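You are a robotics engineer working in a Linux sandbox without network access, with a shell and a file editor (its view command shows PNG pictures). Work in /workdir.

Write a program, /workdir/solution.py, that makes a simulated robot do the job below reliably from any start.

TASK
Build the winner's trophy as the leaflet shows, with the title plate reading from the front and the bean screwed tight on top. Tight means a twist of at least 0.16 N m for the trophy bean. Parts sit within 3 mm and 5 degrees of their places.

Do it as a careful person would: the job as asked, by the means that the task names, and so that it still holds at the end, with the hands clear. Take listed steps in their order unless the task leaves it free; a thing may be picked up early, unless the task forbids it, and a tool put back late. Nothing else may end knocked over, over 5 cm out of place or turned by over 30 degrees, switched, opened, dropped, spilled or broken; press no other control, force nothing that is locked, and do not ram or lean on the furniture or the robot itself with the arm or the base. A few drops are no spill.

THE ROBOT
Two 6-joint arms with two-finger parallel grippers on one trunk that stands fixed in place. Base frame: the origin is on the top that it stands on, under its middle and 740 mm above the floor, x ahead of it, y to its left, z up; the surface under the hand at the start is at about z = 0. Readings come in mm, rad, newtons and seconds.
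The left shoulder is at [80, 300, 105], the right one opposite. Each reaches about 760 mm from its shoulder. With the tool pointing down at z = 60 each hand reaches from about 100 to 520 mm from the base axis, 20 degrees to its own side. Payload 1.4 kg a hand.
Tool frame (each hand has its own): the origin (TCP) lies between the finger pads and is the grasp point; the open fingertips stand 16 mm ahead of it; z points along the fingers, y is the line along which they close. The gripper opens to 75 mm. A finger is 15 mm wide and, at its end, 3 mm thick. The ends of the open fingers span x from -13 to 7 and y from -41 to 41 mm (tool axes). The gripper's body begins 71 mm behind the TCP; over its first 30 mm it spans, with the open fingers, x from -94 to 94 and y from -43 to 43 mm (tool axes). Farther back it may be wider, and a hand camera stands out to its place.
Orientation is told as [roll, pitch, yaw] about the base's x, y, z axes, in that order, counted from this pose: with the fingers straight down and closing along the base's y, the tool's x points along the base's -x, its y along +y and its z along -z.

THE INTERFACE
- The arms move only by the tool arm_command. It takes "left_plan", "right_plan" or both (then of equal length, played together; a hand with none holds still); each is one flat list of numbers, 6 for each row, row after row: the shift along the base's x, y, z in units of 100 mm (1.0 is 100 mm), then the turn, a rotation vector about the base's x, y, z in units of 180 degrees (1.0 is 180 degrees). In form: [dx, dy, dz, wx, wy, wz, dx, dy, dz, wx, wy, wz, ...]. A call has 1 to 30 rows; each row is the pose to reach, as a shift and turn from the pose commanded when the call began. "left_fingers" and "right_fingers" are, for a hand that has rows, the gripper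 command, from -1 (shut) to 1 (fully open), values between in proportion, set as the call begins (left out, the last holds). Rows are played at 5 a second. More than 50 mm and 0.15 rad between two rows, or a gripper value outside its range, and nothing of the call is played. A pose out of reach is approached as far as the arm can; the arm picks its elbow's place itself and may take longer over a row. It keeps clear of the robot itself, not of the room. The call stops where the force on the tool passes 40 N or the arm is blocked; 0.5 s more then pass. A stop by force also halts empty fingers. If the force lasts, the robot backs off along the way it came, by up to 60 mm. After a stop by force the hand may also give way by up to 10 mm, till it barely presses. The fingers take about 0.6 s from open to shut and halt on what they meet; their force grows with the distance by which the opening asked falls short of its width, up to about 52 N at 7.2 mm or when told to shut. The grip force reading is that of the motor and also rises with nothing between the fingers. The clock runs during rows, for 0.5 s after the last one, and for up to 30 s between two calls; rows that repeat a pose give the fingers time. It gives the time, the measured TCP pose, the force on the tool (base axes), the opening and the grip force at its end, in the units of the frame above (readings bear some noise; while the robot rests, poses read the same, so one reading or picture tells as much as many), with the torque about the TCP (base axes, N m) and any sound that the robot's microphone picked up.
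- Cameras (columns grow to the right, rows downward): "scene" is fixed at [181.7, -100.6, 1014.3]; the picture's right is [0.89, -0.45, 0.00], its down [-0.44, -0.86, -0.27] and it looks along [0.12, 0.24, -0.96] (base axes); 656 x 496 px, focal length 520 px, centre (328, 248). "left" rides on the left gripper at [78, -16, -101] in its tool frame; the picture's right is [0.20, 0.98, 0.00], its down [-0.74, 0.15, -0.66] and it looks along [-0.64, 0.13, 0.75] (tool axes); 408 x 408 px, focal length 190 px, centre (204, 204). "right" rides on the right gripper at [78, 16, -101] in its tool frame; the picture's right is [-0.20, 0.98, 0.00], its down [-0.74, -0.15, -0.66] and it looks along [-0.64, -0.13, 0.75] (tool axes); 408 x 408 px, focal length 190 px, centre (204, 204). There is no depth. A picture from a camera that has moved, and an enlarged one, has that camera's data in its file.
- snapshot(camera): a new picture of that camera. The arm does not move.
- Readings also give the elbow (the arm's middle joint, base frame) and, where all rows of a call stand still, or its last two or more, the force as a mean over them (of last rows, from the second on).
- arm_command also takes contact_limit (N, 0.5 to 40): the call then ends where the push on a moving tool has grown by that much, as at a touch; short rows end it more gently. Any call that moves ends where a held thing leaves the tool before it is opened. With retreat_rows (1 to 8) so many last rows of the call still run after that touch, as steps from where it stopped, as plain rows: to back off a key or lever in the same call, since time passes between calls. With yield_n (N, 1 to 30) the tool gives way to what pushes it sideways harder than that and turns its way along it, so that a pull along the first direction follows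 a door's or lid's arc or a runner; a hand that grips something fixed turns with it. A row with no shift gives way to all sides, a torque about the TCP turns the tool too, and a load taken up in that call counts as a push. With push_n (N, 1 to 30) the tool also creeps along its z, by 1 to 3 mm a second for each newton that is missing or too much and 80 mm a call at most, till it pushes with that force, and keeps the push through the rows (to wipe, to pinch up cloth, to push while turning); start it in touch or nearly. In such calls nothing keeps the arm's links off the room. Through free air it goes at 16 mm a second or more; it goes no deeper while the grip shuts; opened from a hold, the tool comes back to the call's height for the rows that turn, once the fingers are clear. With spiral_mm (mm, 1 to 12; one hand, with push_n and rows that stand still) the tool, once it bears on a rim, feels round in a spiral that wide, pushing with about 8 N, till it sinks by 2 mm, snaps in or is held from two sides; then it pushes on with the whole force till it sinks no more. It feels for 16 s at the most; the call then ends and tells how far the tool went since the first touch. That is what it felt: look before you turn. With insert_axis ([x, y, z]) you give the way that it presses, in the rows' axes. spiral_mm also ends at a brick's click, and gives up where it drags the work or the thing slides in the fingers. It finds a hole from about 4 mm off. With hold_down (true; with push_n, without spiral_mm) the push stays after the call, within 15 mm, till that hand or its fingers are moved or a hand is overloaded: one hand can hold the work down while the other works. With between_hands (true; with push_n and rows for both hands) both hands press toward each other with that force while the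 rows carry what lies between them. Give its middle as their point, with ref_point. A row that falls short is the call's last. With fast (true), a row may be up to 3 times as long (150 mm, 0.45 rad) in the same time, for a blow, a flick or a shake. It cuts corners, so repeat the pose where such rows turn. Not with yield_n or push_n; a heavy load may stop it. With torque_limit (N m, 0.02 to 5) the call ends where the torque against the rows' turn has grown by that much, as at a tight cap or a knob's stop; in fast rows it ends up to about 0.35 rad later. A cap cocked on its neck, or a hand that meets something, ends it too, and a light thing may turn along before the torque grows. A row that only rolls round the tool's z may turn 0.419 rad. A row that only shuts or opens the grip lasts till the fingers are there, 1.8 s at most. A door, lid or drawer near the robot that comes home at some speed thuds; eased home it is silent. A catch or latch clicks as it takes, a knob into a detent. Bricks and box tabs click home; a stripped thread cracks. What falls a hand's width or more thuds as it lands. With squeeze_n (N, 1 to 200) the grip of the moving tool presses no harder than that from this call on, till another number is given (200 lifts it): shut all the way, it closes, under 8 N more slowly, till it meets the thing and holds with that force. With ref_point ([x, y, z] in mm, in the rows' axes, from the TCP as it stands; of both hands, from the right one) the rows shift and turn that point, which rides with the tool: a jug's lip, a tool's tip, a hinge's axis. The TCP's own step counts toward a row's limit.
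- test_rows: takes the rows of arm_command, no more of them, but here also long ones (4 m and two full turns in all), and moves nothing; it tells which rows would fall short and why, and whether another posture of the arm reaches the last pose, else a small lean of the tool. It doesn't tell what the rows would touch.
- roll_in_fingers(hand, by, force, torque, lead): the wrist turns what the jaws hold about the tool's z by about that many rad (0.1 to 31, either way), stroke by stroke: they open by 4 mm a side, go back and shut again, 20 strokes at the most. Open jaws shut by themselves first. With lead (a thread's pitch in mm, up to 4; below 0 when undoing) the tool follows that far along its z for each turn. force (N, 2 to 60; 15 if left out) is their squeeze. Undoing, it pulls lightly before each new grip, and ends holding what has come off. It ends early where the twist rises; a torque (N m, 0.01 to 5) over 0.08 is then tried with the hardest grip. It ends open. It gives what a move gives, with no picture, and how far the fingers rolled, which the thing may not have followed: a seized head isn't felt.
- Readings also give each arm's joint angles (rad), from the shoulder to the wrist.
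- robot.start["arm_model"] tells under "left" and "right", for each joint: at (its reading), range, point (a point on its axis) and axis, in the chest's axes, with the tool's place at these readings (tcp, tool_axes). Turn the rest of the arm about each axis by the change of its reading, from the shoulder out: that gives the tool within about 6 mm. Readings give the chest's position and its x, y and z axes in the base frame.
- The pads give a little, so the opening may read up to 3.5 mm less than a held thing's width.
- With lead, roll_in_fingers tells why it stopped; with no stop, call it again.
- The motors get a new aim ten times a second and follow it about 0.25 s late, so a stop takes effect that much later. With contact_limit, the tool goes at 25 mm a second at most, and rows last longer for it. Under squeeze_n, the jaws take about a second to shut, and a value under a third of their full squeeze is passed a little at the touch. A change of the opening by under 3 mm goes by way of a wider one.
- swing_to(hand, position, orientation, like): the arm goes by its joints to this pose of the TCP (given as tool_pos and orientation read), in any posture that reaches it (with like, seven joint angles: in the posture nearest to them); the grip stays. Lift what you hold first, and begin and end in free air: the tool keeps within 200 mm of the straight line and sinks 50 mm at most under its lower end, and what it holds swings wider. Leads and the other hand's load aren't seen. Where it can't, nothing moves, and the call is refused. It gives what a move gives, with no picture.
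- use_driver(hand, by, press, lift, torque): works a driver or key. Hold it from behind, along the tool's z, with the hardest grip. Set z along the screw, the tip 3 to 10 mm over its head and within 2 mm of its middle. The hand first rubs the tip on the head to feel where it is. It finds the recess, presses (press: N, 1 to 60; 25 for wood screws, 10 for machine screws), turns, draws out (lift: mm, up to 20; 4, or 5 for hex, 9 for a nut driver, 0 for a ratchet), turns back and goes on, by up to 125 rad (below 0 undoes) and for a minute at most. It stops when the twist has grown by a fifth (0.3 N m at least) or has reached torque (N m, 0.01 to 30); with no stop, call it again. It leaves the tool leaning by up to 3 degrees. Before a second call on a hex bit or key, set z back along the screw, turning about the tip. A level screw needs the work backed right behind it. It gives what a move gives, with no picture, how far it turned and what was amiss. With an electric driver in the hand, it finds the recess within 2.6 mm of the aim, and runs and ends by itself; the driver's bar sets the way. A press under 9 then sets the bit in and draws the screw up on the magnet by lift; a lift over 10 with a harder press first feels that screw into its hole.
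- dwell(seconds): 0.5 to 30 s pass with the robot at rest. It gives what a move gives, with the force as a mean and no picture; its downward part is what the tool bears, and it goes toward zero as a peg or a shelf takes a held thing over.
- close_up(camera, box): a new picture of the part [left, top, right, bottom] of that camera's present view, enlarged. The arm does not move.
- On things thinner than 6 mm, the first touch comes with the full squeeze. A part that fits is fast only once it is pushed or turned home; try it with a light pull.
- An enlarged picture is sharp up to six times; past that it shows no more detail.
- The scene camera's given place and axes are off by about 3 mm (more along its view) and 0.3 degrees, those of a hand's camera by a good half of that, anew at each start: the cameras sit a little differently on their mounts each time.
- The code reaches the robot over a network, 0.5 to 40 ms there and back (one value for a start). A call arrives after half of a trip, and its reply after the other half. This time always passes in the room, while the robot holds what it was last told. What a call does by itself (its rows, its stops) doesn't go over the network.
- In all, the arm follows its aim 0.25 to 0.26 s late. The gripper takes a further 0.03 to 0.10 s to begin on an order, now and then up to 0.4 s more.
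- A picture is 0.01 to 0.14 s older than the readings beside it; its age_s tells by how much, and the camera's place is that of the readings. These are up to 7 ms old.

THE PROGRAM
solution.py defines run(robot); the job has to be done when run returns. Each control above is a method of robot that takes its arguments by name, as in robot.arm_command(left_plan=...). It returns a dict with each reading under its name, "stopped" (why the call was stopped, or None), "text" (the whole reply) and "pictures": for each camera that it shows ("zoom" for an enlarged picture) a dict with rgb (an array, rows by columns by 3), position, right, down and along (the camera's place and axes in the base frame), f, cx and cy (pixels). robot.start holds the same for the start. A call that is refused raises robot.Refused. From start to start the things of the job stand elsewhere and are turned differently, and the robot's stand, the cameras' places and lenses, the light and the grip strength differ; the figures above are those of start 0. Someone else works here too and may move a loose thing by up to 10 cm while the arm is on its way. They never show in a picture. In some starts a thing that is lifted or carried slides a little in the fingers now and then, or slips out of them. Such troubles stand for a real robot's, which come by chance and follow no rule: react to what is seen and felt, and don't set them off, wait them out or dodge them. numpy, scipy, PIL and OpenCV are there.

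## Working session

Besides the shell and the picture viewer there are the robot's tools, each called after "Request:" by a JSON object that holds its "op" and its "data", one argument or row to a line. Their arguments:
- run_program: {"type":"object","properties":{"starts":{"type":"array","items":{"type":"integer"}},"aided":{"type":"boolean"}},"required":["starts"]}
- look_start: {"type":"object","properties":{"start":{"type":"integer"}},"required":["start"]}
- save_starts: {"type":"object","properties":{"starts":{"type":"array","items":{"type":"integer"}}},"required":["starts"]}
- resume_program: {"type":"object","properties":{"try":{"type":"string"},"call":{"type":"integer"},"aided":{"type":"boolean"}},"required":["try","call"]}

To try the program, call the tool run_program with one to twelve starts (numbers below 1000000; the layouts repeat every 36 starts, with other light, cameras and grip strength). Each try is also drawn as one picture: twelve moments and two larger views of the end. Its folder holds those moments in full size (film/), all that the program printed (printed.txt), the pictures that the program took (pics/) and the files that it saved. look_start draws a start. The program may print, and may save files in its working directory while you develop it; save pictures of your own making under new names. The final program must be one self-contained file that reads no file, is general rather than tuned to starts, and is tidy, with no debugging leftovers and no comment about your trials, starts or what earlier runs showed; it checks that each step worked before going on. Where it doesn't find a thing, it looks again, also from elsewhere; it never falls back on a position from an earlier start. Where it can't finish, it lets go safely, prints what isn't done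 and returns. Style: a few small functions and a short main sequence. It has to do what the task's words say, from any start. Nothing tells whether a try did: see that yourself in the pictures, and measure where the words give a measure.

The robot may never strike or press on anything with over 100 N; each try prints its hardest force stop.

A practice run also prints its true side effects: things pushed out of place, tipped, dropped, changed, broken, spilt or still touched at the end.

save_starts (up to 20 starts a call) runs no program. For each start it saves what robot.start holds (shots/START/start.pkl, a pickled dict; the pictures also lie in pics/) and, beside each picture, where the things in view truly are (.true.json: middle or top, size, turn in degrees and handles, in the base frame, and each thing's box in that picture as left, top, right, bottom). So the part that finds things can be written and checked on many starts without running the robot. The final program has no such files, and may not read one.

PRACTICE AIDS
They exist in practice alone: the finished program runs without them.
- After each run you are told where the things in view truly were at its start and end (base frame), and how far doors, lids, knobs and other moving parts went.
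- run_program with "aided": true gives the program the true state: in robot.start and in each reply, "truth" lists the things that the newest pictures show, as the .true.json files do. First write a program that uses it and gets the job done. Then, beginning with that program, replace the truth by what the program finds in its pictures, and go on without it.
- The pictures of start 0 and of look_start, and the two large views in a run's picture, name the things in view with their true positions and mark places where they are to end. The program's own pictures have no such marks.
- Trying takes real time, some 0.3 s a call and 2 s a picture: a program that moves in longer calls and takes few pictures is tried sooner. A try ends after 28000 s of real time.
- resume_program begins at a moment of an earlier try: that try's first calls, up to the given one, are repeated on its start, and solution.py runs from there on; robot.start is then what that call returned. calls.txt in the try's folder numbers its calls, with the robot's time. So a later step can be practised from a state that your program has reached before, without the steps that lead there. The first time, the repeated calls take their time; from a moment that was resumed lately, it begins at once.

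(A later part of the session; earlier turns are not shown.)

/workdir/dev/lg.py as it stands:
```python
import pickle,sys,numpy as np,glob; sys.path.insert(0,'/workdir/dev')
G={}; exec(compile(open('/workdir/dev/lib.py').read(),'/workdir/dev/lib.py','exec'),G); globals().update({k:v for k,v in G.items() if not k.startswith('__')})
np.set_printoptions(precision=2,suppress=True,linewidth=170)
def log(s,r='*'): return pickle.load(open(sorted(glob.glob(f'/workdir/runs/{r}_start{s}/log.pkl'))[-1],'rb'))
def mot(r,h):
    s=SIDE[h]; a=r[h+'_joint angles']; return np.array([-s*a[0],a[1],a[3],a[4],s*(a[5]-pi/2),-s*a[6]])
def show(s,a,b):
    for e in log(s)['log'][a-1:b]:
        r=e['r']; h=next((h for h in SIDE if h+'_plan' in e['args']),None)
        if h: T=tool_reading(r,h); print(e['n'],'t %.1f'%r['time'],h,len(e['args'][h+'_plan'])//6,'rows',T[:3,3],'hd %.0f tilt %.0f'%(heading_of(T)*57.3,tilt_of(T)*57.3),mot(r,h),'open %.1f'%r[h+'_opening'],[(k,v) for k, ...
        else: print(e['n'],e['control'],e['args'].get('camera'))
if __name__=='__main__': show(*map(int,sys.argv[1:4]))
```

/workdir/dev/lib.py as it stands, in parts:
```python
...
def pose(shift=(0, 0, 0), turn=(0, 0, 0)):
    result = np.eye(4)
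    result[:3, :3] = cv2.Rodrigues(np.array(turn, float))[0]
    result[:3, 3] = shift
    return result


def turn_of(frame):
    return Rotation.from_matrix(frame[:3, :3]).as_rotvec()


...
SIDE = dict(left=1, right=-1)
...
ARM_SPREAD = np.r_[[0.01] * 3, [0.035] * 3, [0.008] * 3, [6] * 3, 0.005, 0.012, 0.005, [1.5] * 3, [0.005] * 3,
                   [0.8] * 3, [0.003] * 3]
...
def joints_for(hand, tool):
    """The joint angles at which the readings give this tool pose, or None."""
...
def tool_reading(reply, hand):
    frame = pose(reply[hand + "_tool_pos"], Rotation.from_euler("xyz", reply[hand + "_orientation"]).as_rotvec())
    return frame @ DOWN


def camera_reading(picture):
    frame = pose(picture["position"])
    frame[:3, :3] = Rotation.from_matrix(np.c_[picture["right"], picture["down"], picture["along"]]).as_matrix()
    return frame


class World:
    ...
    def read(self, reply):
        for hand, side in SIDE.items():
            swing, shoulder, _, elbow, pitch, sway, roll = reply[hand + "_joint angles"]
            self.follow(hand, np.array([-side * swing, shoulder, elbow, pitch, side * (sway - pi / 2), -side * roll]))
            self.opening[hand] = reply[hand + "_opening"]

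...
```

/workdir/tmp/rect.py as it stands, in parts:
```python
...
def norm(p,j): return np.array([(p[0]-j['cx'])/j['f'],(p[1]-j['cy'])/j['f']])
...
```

View /workdir/tmp/a.png

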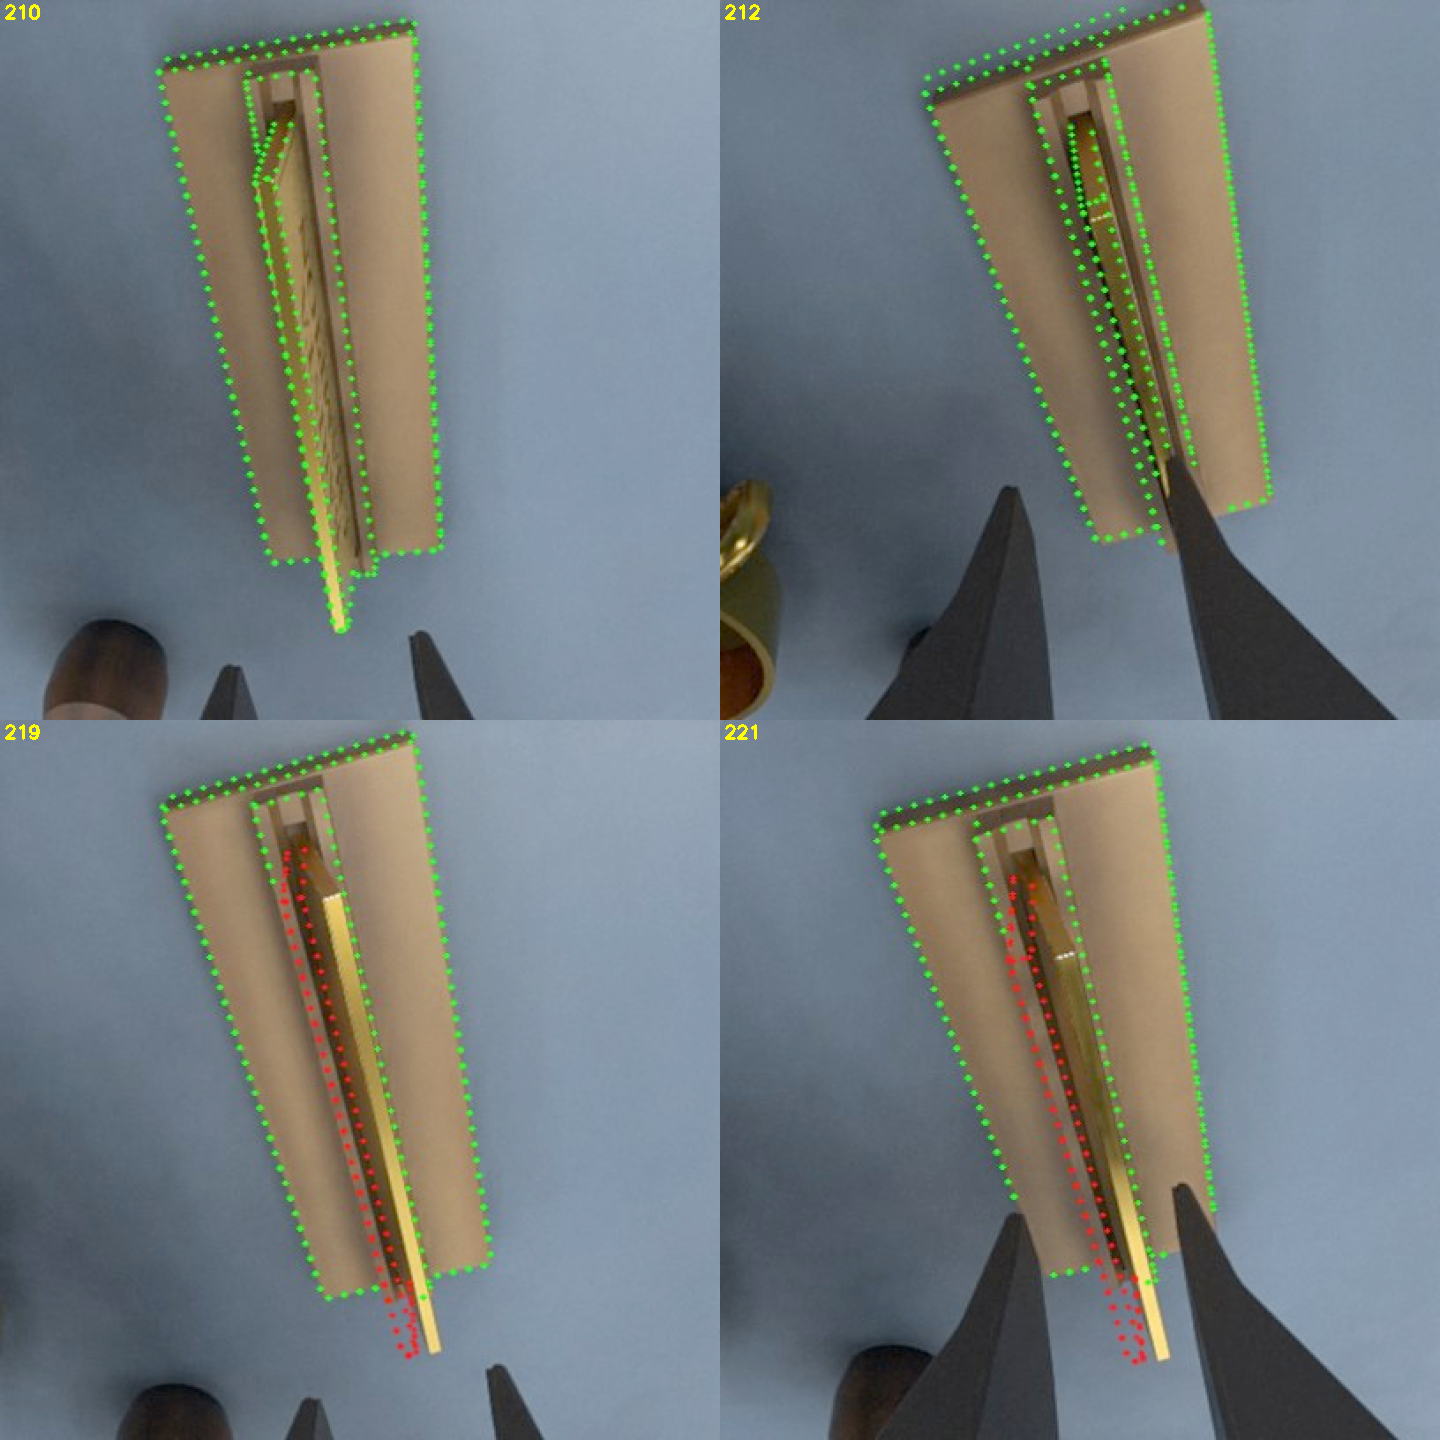

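```bash
cd /workdir && python dev/lg.py 119 208 222 | cut -c1-200; python - <<'EOF'
exec(open('/workdir/dev/lg.py').read().split('if __name__')[0])
L=log(119)['log']
for e in L[207:222]:
    t=[ (x['name'],x['centre'],x['yaw'],x['tilt']) for x in e['r'].get('truth') or [] if 'plate' in x['name']]
    print(e['n'],e['hands']['right'][:3,3],e.get('tree') and (e['tree']['rest'][1][:3,3],e['after']['rest'][1][:3,3],e['after']['right camera'][1][:3,3]-e['tree']['right camera'][1][:3,3]),t,e['r'].get('right_contact_force'))
EOF
```

```text
208 t 167.2 left 20 rows [320.6 482.7 362.9] hd 35 tilt 60 [ 0.6  -0.3   1.4   0.99  0.02  0.01] open 75.0 []
209 t 169.8 right 10 rows [229.1 -19.7 117.1] hd 56 tilt 7 [ 1.06  0.27  1.54  1.22 -0.09  0.08] open 24.9 []
210 close_up right
211 t 171.9 right 5 rows [235.5 -25.5  61.1] hd 51 tilt 6 [0.96 0.28 1.74 1.   0.06 0.08] open 24.9 []
212 close_up right
213 t 174.8 right 9 rows [227.2 -19.7  59.4] hd 54 tilt 8 [1.01 0.28 1.76 0.98 0.04 0.06] open 24.7 []
214 t 177.5 right 7 rows [222.5 -15.9  60.9] hd 55 tilt 8 [1.02 0.26 1.77 0.96 0.05 0.07] open 0.0 []
215 t 178.9 right 3 rows [221.4 -17.5  49.3] hd 55 tilt 7 [1.02 0.28 1.79 0.94 0.05 0.07] open 30.0 []
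216 t 181.4 right 10 rows [223.4 -15.5 126.8] hd 55 tilt 8 [1.02 0.24 1.53 1.22 0.05 0.06] open 30.0 []
217 t 185.5 right 17 rows [ 317.5 -481.   364.5] hd -36 tilt 60 [-0.6  -0.31  1.4   1.01 -0.02  0.  ] open 30.0 []
218 t 190.2 right 19 rows [225.8 -12.8 115.8] hd 55 tilt 8 [1.01 0.27 1.54 1.2  0.05 0.07] open 25.0 []
219 close_up right
220 t 192.2 right 5 rows [224.  -17.4  62.1] hd 55 tilt 7 [1.02 0.28 1.74 0.99 0.04 0.07] open 25.0 []
221 close_up right
222 t 194.5 right 7 rows [224.8 -17.6  47.9] hd 55 tilt 7 [1.02 0.3  1.78 0.94 0.03 0.07] open 25.0 []
208 [ 165.29 -231.88  276.42] None [('title plate', [221.0, -8.0, 26.0], -121.0, 0), ('plate rest', [221.0, -8.0, 9.0], -121.0, 0)] [1.1, -0.5, 1.1]
209 [228.13  -6.91 116.55] None [('title plate', [221.0, -8.0, 26.0], -121.0, 0), ('plate rest', [221.0, -8.0, 9.0], -121.0, 0)] [-3.1, -2.9, -1.5]
210 [228.13  -6.91 116.55] (array([227.07,  -7.01,  -0.  ]), array([231.08,  -9.97,  -0.01]), array([-3.55,  2.35,  1.19])) [('title plate', [221.0, -8.0, 26.0], -121.0, 0), ('plate rest', [221.0, -8.0, 9.0], -121.0, 0)] None
211 [231.85 -10.62  62.39] None [('title plate', [221.0, -8.0, 26.0], -121.0, 0), ('plate rest', [221.0, -8.0, 9.0], -121.0, 0)] [-0.7, -0.4, 1.6]
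212 [231.85 -10.62  62.39] (array([231.08,  -9.97,  -0.01]), array([222.2 ,  -4.61,  -0.01]), array([ 2.95, -0.13, -0.21])) [('title plate', [221.0, -8.0, 26.0], -121.0, 0), ('plate rest', [221.0, -8.0, 9.0], -121.0, 0)] None
213 [225.98  -5.36  59.2 ] None [('title plate', [218.0, -6.0, 26.0], -121.0, 14), ('plate rest', [221.0, -8.0, 8.0], -121.0, 0)] [4.4, 1.3, 12.8]
214 [222.19  -1.6   60.88] None [('title plate', [221.0, -7.0, 26.0], -121.0, 6), ('plate rest', [221.0, -8.0, 8.0], -121.0, 0)] [1.3, 1.3, 10.9]
215 [221.05  -3.5   49.6 ] None [('title plate', [220.0, -6.0, 26.0], -121.0, 8), ('plate rest', [221.0, -8.0, 9.0], -121.0, 0)] [0.0, 0.5, 2.3]
216 [221.2   -0.29 126.57] None [('title plate', [220.0, -6.0, 26.0], -121.0, 8), ('plate rest', [221.0, -8.0, 9.0], -121.0, 0)] [0.7, -0.9, -1.8]
217 [ 315.41 -480.12  375.  ] None [('title plate', [220.0, -6.0, 26.0], -121.0, 8)] [0.6, -0.4, 0.3]
218 [224.45   1.86 115.73] None [('title plate', [220.0, -6.0, 26.0], -121.0, 8), ('plate rest', [221.0, -8.0, 9.0], -121.0, 0)] [0.4, -0.2, 0.9]
219 [224.45   1.86 115.73] (array([222.2 ,  -4.61,  -0.01]), array([222.85,  -3.91,  -0.01]), array([-0.63,  0.08,  0.06])) [('title plate', [220.0, -6.0, 26.0], -121.0, 8), ('plate rest', [221.0, -8.0, 9.0], -121.0, 0)] None
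220 [222.35  -2.29  62.77] None [('title plate', [220.0, -6.0, 26.0], -121.0, 8), ('plate rest', [221.0, -8.0, 9.0], -121.0, 0)] [0.6, 0.5, 1.6]
221 [222.35  -2.29  62.77] (array([222.85,  -3.91,  -0.01]), array([222.52,  -3.69,  -0.01]), array([-0.26, -1.62, -0.68])) [('title plate', [220.0, -6.0, 26.0], -121.0, 8), ('plate rest', [221.0, -8.0, 9.0], -121.0, 0)] None
222 [222.38  -4.04  47.75] None [('title plate', [220.0, -6.0, 26.0], -121.0, 8), ('plate rest', [221.0, -8.0, 9.0], -121.0, 0)] [-0.4, 0.2, 1.0]
```

```bash
cd /workdir && python - <<'EOF'
exec(open('/workdir/dev/lg.py').read().split('if __name__')[0])
import zlib
for s in (119,109,116):
  for f in sorted(glob.glob(f'runs/031_start{s}/state_*.pkl'),key=lambda f:int(f.split('_')[-1][:-4]))[::2]:
    w=pickle.loads(zlib.decompress(open(f,'rb').read()))['world']
    for h in ('left','right'):
        sl=w['slots'][h]; print(s,f.split('_')[-2].ljust(7),h[0],(w['state'][sl]/ARM_SPREAD).round(1)[:21].tolist().__repr__().replace(',',''))
EOF
grep "fit right" runs/031_start119/notes.txt | head -40 | cut -c1-100
```

```text
119 survey  l [-0.7 -0.4 -0.4 -1.2 0.6 -0.4 0.7 -0.1 -0.4 -0.5 -0.0 0.3 -0.3 -1.0 -0.4 0.1 -0.4 -0.0 -0.2 -0.3 0.0]
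119 survey  r [0.8 -0.0 -0.3 -1.5 -0.0 -1.9 -0.0 -0.3 -0.1 -1.4 0.6 0.1 0.2 -0.6 0.4 -0.2 -0.5 0.2 -0.3 -0.1 -0.2]
119 foot    l [-0.7 -0.1 0.1 -1.4 0.5 -0.4 0.3 0.4 -0.7 -0.4 0.2 0.6 -0.2 -1.3 -0.4 0.1 -0.6 -0.1 -0.3 -0.3 0.0]
119 foot    r [0.9 0.7 0.3 -1.6 0.1 -1.9 -0.5 -0.1 0.0 -1.2 0.5 0.3 0.0 -0.9 0.5 0.0 -1.3 -0.9 0.6 -1.2 -0.1]
119 collar  l [-0.6 -0.3 0.0 -1.3 0.5 -0.4 0.4 0.4 -0.9 -0.4 0.0 0.5 -0.3 -1.2 -0.3 0.4 -0.6 -0.2 -0.3 -0.5 0.0]
119 collar  r [0.1 0.8 0.2 -1.5 0.3 -2.1 -0.4 -0.5 -0.3 -1.1 0.6 0.0 0.0 -1.2 0.1 0.1 -0.7 -1.1 0.3 -0.8 -0.2]
119 saucer  l [-0.6 -0.4 0.1 -1.3 0.5 -0.4 0.4 0.3 -0.9 -0.3 -0.1 0.5 -0.3 -1.3 -0.3 0.4 -0.7 -0.2 -0.3 -0.4 0.0]
119 saucer  r [0.0 0.9 0.2 -1.5 0.3 -2.2 -0.3 -0.5 -0.0 -1.1 0.6 0.1 0.0 -1.4 0.0 0.2 -0.7 -0.7 0.3 -0.6 -0.2]
119 lid     l [-0.6 -0.5 0.1 -1.3 0.5 -0.4 0.6 0.4 -0.7 -0.3 -0.1 0.5 -0.4 -1.3 -0.3 0.4 -0.6 -0.1 -0.3 -0.3 0.0]
119 lid     r [-0.2 0.5 0.3 -1.6 0.3 -2.2 -0.1 -0.4 0.0 -1.0 0.7 0.1 0.1 -1.3 -0.0 0.1 -0.4 -0.6 0.3 -0.5 -0.3]
109 survey  l [0.1 0.2 0.3 1.0 0.2 0.9 -0.3 0.1 0.0 0.7 0.2 0.2 -0.0 0.2 0.0 -0.2 0.3 0.1 -0.1 0.2 0.1]
109 survey  r [0.4 0.2 0.2 0.4 -0.7 2.0 0.2 0.1 -0.5 -0.2 -0.4 0.4 -0.1 -0.8 0.2 0.0 0.1 0.0 0.2 0.2 0.3]
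109 foot    l [0.1 0.0 0.3 1.3 0.0 0.7 -0.3 0.0 -0.3 1.0 -0.0 0.1 0.2 -0.5 0.1 0.0 0.3 0.4 -0.1 0.0 0.1]
109 foot    r [0.4 0.8 -0.0 0.5 -0.5 2.0 0.2 0.1 -0.8 0.1 -0.3 0.3 -0.6 -1.5 0.1 1.4 -0.5 -0.5 0.0 0.5 0.4]
109 collar  l [0.1 0.1 0.3 1.4 -0.0 0.7 -0.3 -0.1 -0.4 1.1 -0.1 0.2 0.2 -0.5 0.1 0.5 0.2 0.6 -0.2 -0.3 0.1]
109 collar  r [0.4 1.2 -0.1 0.6 -0.4 2.1 0.1 0.0 -1.0 0.2 -0.4 -0.0 -0.2 -1.9 0.2 1.1 -0.2 -0.8 0.0 0.4 0.3]
109 saucer  l [0.1 -0.0 0.3 1.4 0.0 0.7 -0.2 -0.2 -0.2 1.2 -0.1 0.1 0.1 -0.6 0.1 0.3 0.2 0.6 -0.2 -0.2 0.1]
109 saucer  r [0.4 1.4 -0.1 0.6 -0.4 2.0 -0.0 -0.1 -1.0 0.2 -0.3 -0.0 -0.2 -2.0 0.2 1.1 -0.3 -0.8 0.0 0.4 0.3]
109 lid     l [0.0 -0.0 0.3 1.4 0.0 0.7 -0.1 -0.1 -0.2 1.1 -0.1 0.1 0.1 -0.6 0.1 0.3 0.2 0.7 -0.2 -0.2 0.1]
109 lid     r [0.5 1.4 -0.0 0.6 -0.4 2.1 -0.0 -0.2 -1.0 0.2 -0.4 -0.0 -0.1 -2.0 0.2 1.1 -0.1 -0.9 0.0 0.5 0.3]
116 survey  l [-0.4 -0.6 -0.5 -1.2 -0.7 -0.6 0.1 -0.5 0.0 -1.4 -0.2 0.1 -0.3 -1.2 -0.2 -0.0 -0.3 -0.0 -0.0 -0.2 -0.0]
116 survey  r [0.0 0.9 0.7 1.8 0.2 0.5 -0.2 0.6 0.1 1.5 -0.0 0.4 -0.4 0.4 0.0 -0.1 -0.2 -0.1 -0.2 0.3 0.1]
116 foot    l [0.2 0.3 -0.1 -1.9 -0.8 -0.4 0.3 -0.3 0.1 -2.2 0.2 0.4 -0.3 -1.2 0.1 0.3 -0.4 -0.1 -0.2 0.1 -0.0]
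116 foot    r [-0.5 1.2 -0.2 2.1 0.7 0.6 0.5 -0.9 0.6 2.5 -0.3 -0.6 -0.4 -1.1 -0.2 1.0 -0.5 -0.5 -0.5 0.8 0.2]
116 collar  l [0.3 0.2 0.0 -1.9 -0.8 -0.3 0.3 -0.3 0.0 -2.3 0.2 0.4 -0.2 -1.3 0.1 0.2 -0.3 -0.1 -0.1 0.2 -0.0]
116 collar  r [-0.5 1.4 -0.3 2.0 0.8 0.6 -0.1 0.0 -0.2 2.6 -0.6 -0.3 -0.3 -1.2 -0.2 1.0 -0.2 -0.3 0.1 1.0 0.1]
116 saucer  l [0.5 0.3 -0.0 -2.0 -1.0 -0.2 0.1 0.3 -0.4 -2.3 0.2 0.4 0.0 -1.4 0.2 0.2 0.1 -0.4 -0.6 0.6 -0.1]
116 saucer  r [-0.5 1.5 -0.3 2.0 0.8 0.6 -0.2 -0.0 -0.0 2.6 -0.7 -0.4 -0.5 -1.2 -0.2 0.8 -0.2 -0.4 -0.1 0.9 0.1]
116 lid     l [0.5 0.5 0.2 -2.0 -1.0 -0.2 0.1 -0.1 -0.4 -2.4 0.2 0.4 0.0 -1.4 0.3 0.1 -0.2 -0.7 -0.4 0.5 -0.0]
116 lid     r [-0.5 1.4 -0.1 2.0 0.8 0.6 -0.3 -0.0 -0.2 2.7 -0.7 -0.4 -0.6 -1.2 -0.2 0.6 -0.1 -0.7 0.1 1.0 0.1]
[14]    fit right fingertips share 0.97 side 2.4 depth -2.2 (d 136 f 525)
[35]    fit right rest share 0.83 side 3.8 depth 1.9 (d 385 f 498)
[37]    fit right cup share 0.81 side 1.1 depth -1.0 (d 410 f 1064)
[41]    fit right column share 0.97 side 0.7 depth 1.0 (d 447 f 1142)
[42]    fit right stem share 1.00 side 1.2 depth -1.2 (d 512 f 1142)
[153]    fit right rest share 0.82 side 1.9 depth -1.0 (d 385 f 495)
[155]    fit right cup share 0.81 side 1.7 depth -0.8 (d 409 f 1064)
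[159]    fit right column share 0.96 side 1.3 depth 0.3 (d 447 f 1142)
[160]    fit right stem share 1.00 side 0.6 depth 0.5 (d 511 f 1142)
[172]    fit right leaflet share 0.72 side 0.0 depth 0.0 (d 568 f 270)
[173]    fit right saucer share 0.75 side 0.0 depth 0.0 (d 377 f 446)
[174]    fit right cup share 0.75 side 0.0 depth 0.0 (d 416 f 761)
[178]    fit right collar share 0.82 side 0.9 depth 0.2 (d 435 f 1142)
[186]    fit right foot share 0.89 side 2.5 depth 0.8 (d 375 f 1008)
[187]    fit right collar share 0.95 side 1.1 depth -0.2 (d 445 f 1142)
[206]    fit right plinth share 0.66 side 3.4 depth 0.7 (d 324 f 863)
[210]    fit right rest share 0.90 side 6.9 depth 1.4 (d 211 f 518)
[210]    fit right plate share 0.97 side 0.5 depth 0.4 (d 199 f 518)
[212]    fit right rest share 0.66 side 11.8 depth -1.6 (d 166 f 451)
[212]    fit right plate share 0.58 side 0.8 depth -0.4 (d 151 f 451)
[219]    fit right rest share 0.88 side 0.8 depth 0.6 (d 208 f 508)
[219]    fit right plate share 0.27 side 0.0 depth 0.0 (d 195 f 508)
[221]    fit right rest share 0.87 side 2.0 depth 0.2 (d 165 f 454)
[221]    fit right plate share 0.17 side 0.0 depth 0.0 (d 153 f 454)
[229]    fit right plinth share 0.93 side 2.1 depth -1.2 (d 218 f 498)
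[229]    fit right plate share 0.94 side 0.5 depth -0.2 (d 141 f 498)
[233]    fit right plinth share 0.91 side 1.1 depth -0.7 (d 204 f 479)
[233]    fit right plate share 0.83 side 0.1 depth -0.1 (d 141 f 479)
[237]    fit right plinth share 0.73 side 0.6 depth -0.0 (d 203 f 479)
[237]    fit right plate share 0.99 side 0.1 depth -0.0 (d 141 f 479)
[241]    fit right plinth share 0.94 side 0.7 depth -0.1 (d 192 f 449)
[241]    fit right plate share 0.99 side 0.1 depth -0.0 (d 141 f 449)
[246]    fit right plinth share 0.94 side 1.7 depth -0.2 (d 249 f 579)
[246]    fit right plate share 0.81 side 3.1 depth 0.0 (d 196 f 579)
[249]    fit right foot share 0.92 side 1.0 depth 0.2 (d 174 f 747)
[251]    fit right foot share 0.95 side 0.4 depth 0.4 (d 139 f 706)
[260]    fit right plinth share 0.99 side 2.2 depth 0.1 (d 304 f 681)
[260]    fit right foot share 0.99 side 0.3 depth -0.1 (d 133 f 681)
[264]    fit right plinth share 0.98 side 0.8 depth -0.1 (d 286 f 687)
[264]    fit right foot share 0.96 side 0.0 depth 0.0 (d 133 f 687)
```

```bash
cd /workdir && python - <<'EOF'
exec(open('/workdir/dev/lg.py').read().split('if __name__')[0])
for s in (108,109,110,111,112,115,116,117,119):
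    D=log(s); L=D['log']; mount={h:inv(tool_reading(D['start'],h))@camera_reading(D['start']['pictures'][h]) for h in SIDE}; last=None; out=[]
    for e in L:
        if 'left_tool_pos' in e['r']: last=e
        h=e['args'].get('camera')
        if h in SIDE and last:
            p=list(e['r']['pics'].values())[0]; d=inv(tool_reading(last['r'],h)@mount[h])@camera_reading(p)
            a=norm(turn_of(d))*57.3; out.append((round(a,2),round(norm(d[:3,3]),1),e['n']))
    print(s,len(out),'median',np.median([o[0] for o in out]),[(float(a),float(b),c) for a,b,c in sorted(out)[-6:]])
L=log(119)['log']; e=L[208]; h='right'
prev=[x for x in L[:208] if h+'_tool_pos' in x['r']][-1]; T=tool_reading(prev['r'],h); print(mot(prev['r'],h))
for row in np.reshape(e['args'][h+'_plan'],(-1,6)):
    t=pose(turn=row[3:]*pi)@T; t[:3,3]=T[:3,3]+100*row[:3]; print(joints_for(h,t))
print(mot(e['r'],h))
EOF
```

```text
108 852 median 0.14 [(0.54, 1.6, 103), (0.55, 1.7, 104), (0.55, 1.7, 105), (0.56, 1.7, 106), (0.56, 1.7, 107), (0.56, 1.7, 108)]
109 141 median 0.11 [(0.18, 1.4, 241), (0.19, 0.9, 195), (0.2, 1.3, 183), (0.2, 1.9, 297), (0.21, 1.0, 126), (0.21, 1.0, 228)]
110 146 median 0.09 [(0.17, 0.9, 381), (0.17, 1.0, 137), (0.17, 1.3, 435), (0.18, 0.9, 294), (0.18, 0.9, 387), (0.2, 1.2, 365)]
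111 183 median 0.07 [(0.14, 1.1, 316), (0.14, 1.9, 362), (0.14, 2.4, 188), (0.17, 0.9, 200), (0.17, 1.7, 392), (0.18, 1.3, 218)]
112 138 median 0.11 [(0.21, 0.9, 40), (0.21, 1.4, 110), (0.22, 0.9, 41), (0.23, 0.7, 42), (0.23, 0.7, 43), (0.23, 1.4, 322)]
115 137 median 0.14 [(0.21, 1.7, 45), (0.21, 2.3, 407), (0.22, 0.7, 121), (0.22, 1.8, 75), (0.23, 0.7, 85), (0.23, 2.4, 413)]
116 141 median 0.15 [(0.23, 0.4, 90), (0.23, 0.8, 209), (0.23, 1.2, 44), (0.25, 0.9, 338), (0.25, 1.0, 352), (0.26, 0.7, 112)]
117 139 median 0.09 [(0.17, 2.2, 361), (0.18, 0.4, 133), (0.18, 1.8, 206), (0.18, 1.9, 339), (0.2, 1.7, 433), (0.22, 1.7, 427)]
119 224 median 0.09 [(0.41, 2.2, 145), (0.41, 2.2, 146), (0.41, 2.2, 147), (0.41, 2.2, 148), (0.41, 2.2, 149), (0.41, 2.2, 150)]
[ 0.5  -1.07  1.98  1.22  0.01  0.09]
[ 0.58 -0.91  1.91  1.21 -0.02  0.09]
[ 0.63 -0.76  1.86  1.21 -0.02  0.08]
[ 0.69 -0.61  1.81  1.21 -0.03  0.08]
[ 0.75 -0.47  1.76  1.21 -0.03  0.07]
[ 0.8  -0.32  1.71  1.21 -0.03  0.07]
[ 0.86 -0.17  1.66  1.21 -0.03  0.07]
[ 0.92 -0.02  1.61  1.21 -0.03  0.06]
[ 0.98  0.12  1.56  1.21 -0.03  0.06]
[ 1.04  0.27  1.52  1.21 -0.03  0.06]
[ 1.04  0.27  1.52  1.21 -0.03  0.06]
[ 1.06  0.27  1.54  1.22 -0.09  0.08]
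```

```bash
cd /workdir && python - <<'EOF'
exec(open('/workdir/dev/lg.py').read().split('if __name__')[0])
A=[]
for s in (108,109,110,111,112,113,114,115,116,117,118,119):
    D=log(s); L=D['log']; cmd={h:tool_reading(D['start'],h) for h in SIDE}; prevj={}
    for i,e in enumerate(L):
        for h in SIDE:
            if h+'_plan' in e['args']:
                rows=np.reshape(e['args'][h+'_plan'],(-1,6)); row=rows[-1]; t=pose(turn=row[3:]*pi)@cmd[h]; t[:3,3]=cmd[h][:3,3]+100*row[:3]
                if e['r']['stopped'] or any('out of reach' in k for k in e['r']): cmd[h]=tool_reading(e['r'],h); continue
                cmd[h]=t; j=joints_for(h,t)
                if j is None: continue
                d=mot(e['r'],h)-j
                if len(rows)>=9 and e['args'].get('torque_limit') is None: A.append((s,e['n'],h,len(rows),d,[k for k in e['args'] if 'finger' in k],i+1<len(L) and L[i+1]['control'],e['r'][h+'_contact_force']))
d=np.array([a[4] for a in A]); print(len(A),'sd',d.std(0)*1000,'mean',d.mean(0)*1000)
for a in sorted(A,key=lambda a:-np.abs(a[4]-d.mean(0)).max())[:22]: print(a[:4],(a[4]*1000).round(),a[5:])
EOF
```

```text
921 sd [ 9.35  9.35 13.05 12.33 10.62  9.89] mean [ 0.1  -3.12  3.26 -1.    0.38 -1.1 ]
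(119, 205, 'right', 11) [-89.  13. -18.  -8.  97. -62.] ([], 'close_up', [1.4, -0.9, 1.7])
(115, 342, 'right', 14) [-86.  11. -13.   5.  87. -21.] ([], 'close_up', [1.8, -0.5, 3.3])
(119, 213, 'right', 9) [-14. -24. -48.  65.   9.   1.] ([], 'arm_command', [4.4, 1.3, 12.8])
(117, 60, 'left', 17) [ 62.  -4.  -2. -19. -37.  44.] ([], 'close_up', [-0.5, -0.8, 1.9])
(111, 307, 'right', 14) [-60.  -0.  -6. -15.  49. -32.] ([], 'close_up', [-0.3, 0.1, 1.8])
(108, 470, 'right', 9) [-33.   8.   2.  -1.  17. -53.] ([], 'snapshot', [1.7, 0.0, -2.5])
(113, 183, 'right', 17) [  8. -17.  45. -32. -25.  11.] ([], 'arm_command', [-0.6, 2.6, -3.5])
(119, 209, 'right', 10) [ 18.  -6.   2.  11. -41.   9.] (['right_fingers'], 'close_up', [-3.1, -2.9, -1.5])
(108, 1051, 'right', 28) [-28.  -6.  21.  -4.  23. -40.] ([], 'snapshot', [1.5, 0.0, -1.9])
(114, 114, 'left', 28) [  1. -21.  42.  -9. -11.   4.] ([], 'arm_command', [-1.1, -0.4, 0.0])
(119, 201, 'left', 20) [ -2. -31.  42. -27.   4.  -2.] ([], 'close_up', [1.1, -0.2, 0.0])
(114, 98, 'left', 28) [  3. -25.  42.  -5. -23.  21.] ([], 'arm_command', [-0.1, -1.6, -2.6])
(111, 418, 'right', 12) [ 38.   7.  -7.   9. -33.  12.] ([], 'close_up', [1.4, -0.4, 2.3])
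(108, 1019, 'right', 9) [-17.  -3.   8.  13.  10. -39.] ([], 'snapshot', [2.0, -0.2, -0.4])
(108, 1383, 'right', 9) [-13.   4.   1.  16.   7. -38.] ([], 'snapshot', [0.8, -0.8, 0.7])
(119, 480, 'left', 19) [  5.   1. -32.  36.  -5.  -4.] ([], 'close_up', [0.4, -0.8, 1.5])
(108, 832, 'right', 9) [-21.  -7.   4.   9.   8. -38.] ([], 'snapshot', [-0.3, 2.4, -2.7])
(117, 302, 'right', 17) [ -9. -26.  40. -17.   3. -15.] ([], 'arm_command', [-1.3, -5.3, -4.1])
(115, 106, 'left', 15) [  9. -30.  40. -18.   7.  -4.] (['left_fingers'], 'close_up', [-1.9, 6.5, -2.0])
(113, 174, 'right', 17) [ -4. -12.  40. -28.  -7.   2.] ([], 'arm_command', [-1.9, 1.6, -4.9])
(119, 444, 'right', 10) [  5.  13. -33.  35.   5.   0.] (['right_fingers'], 'close_up', [1.8, -1.0, 1.3])
(119, 470, 'right', 10) [ -1.   6. -33.  25.  12.  -3.] (['right_fingers'], 'close_up', [-0.7, 0.8, 1.0])
```

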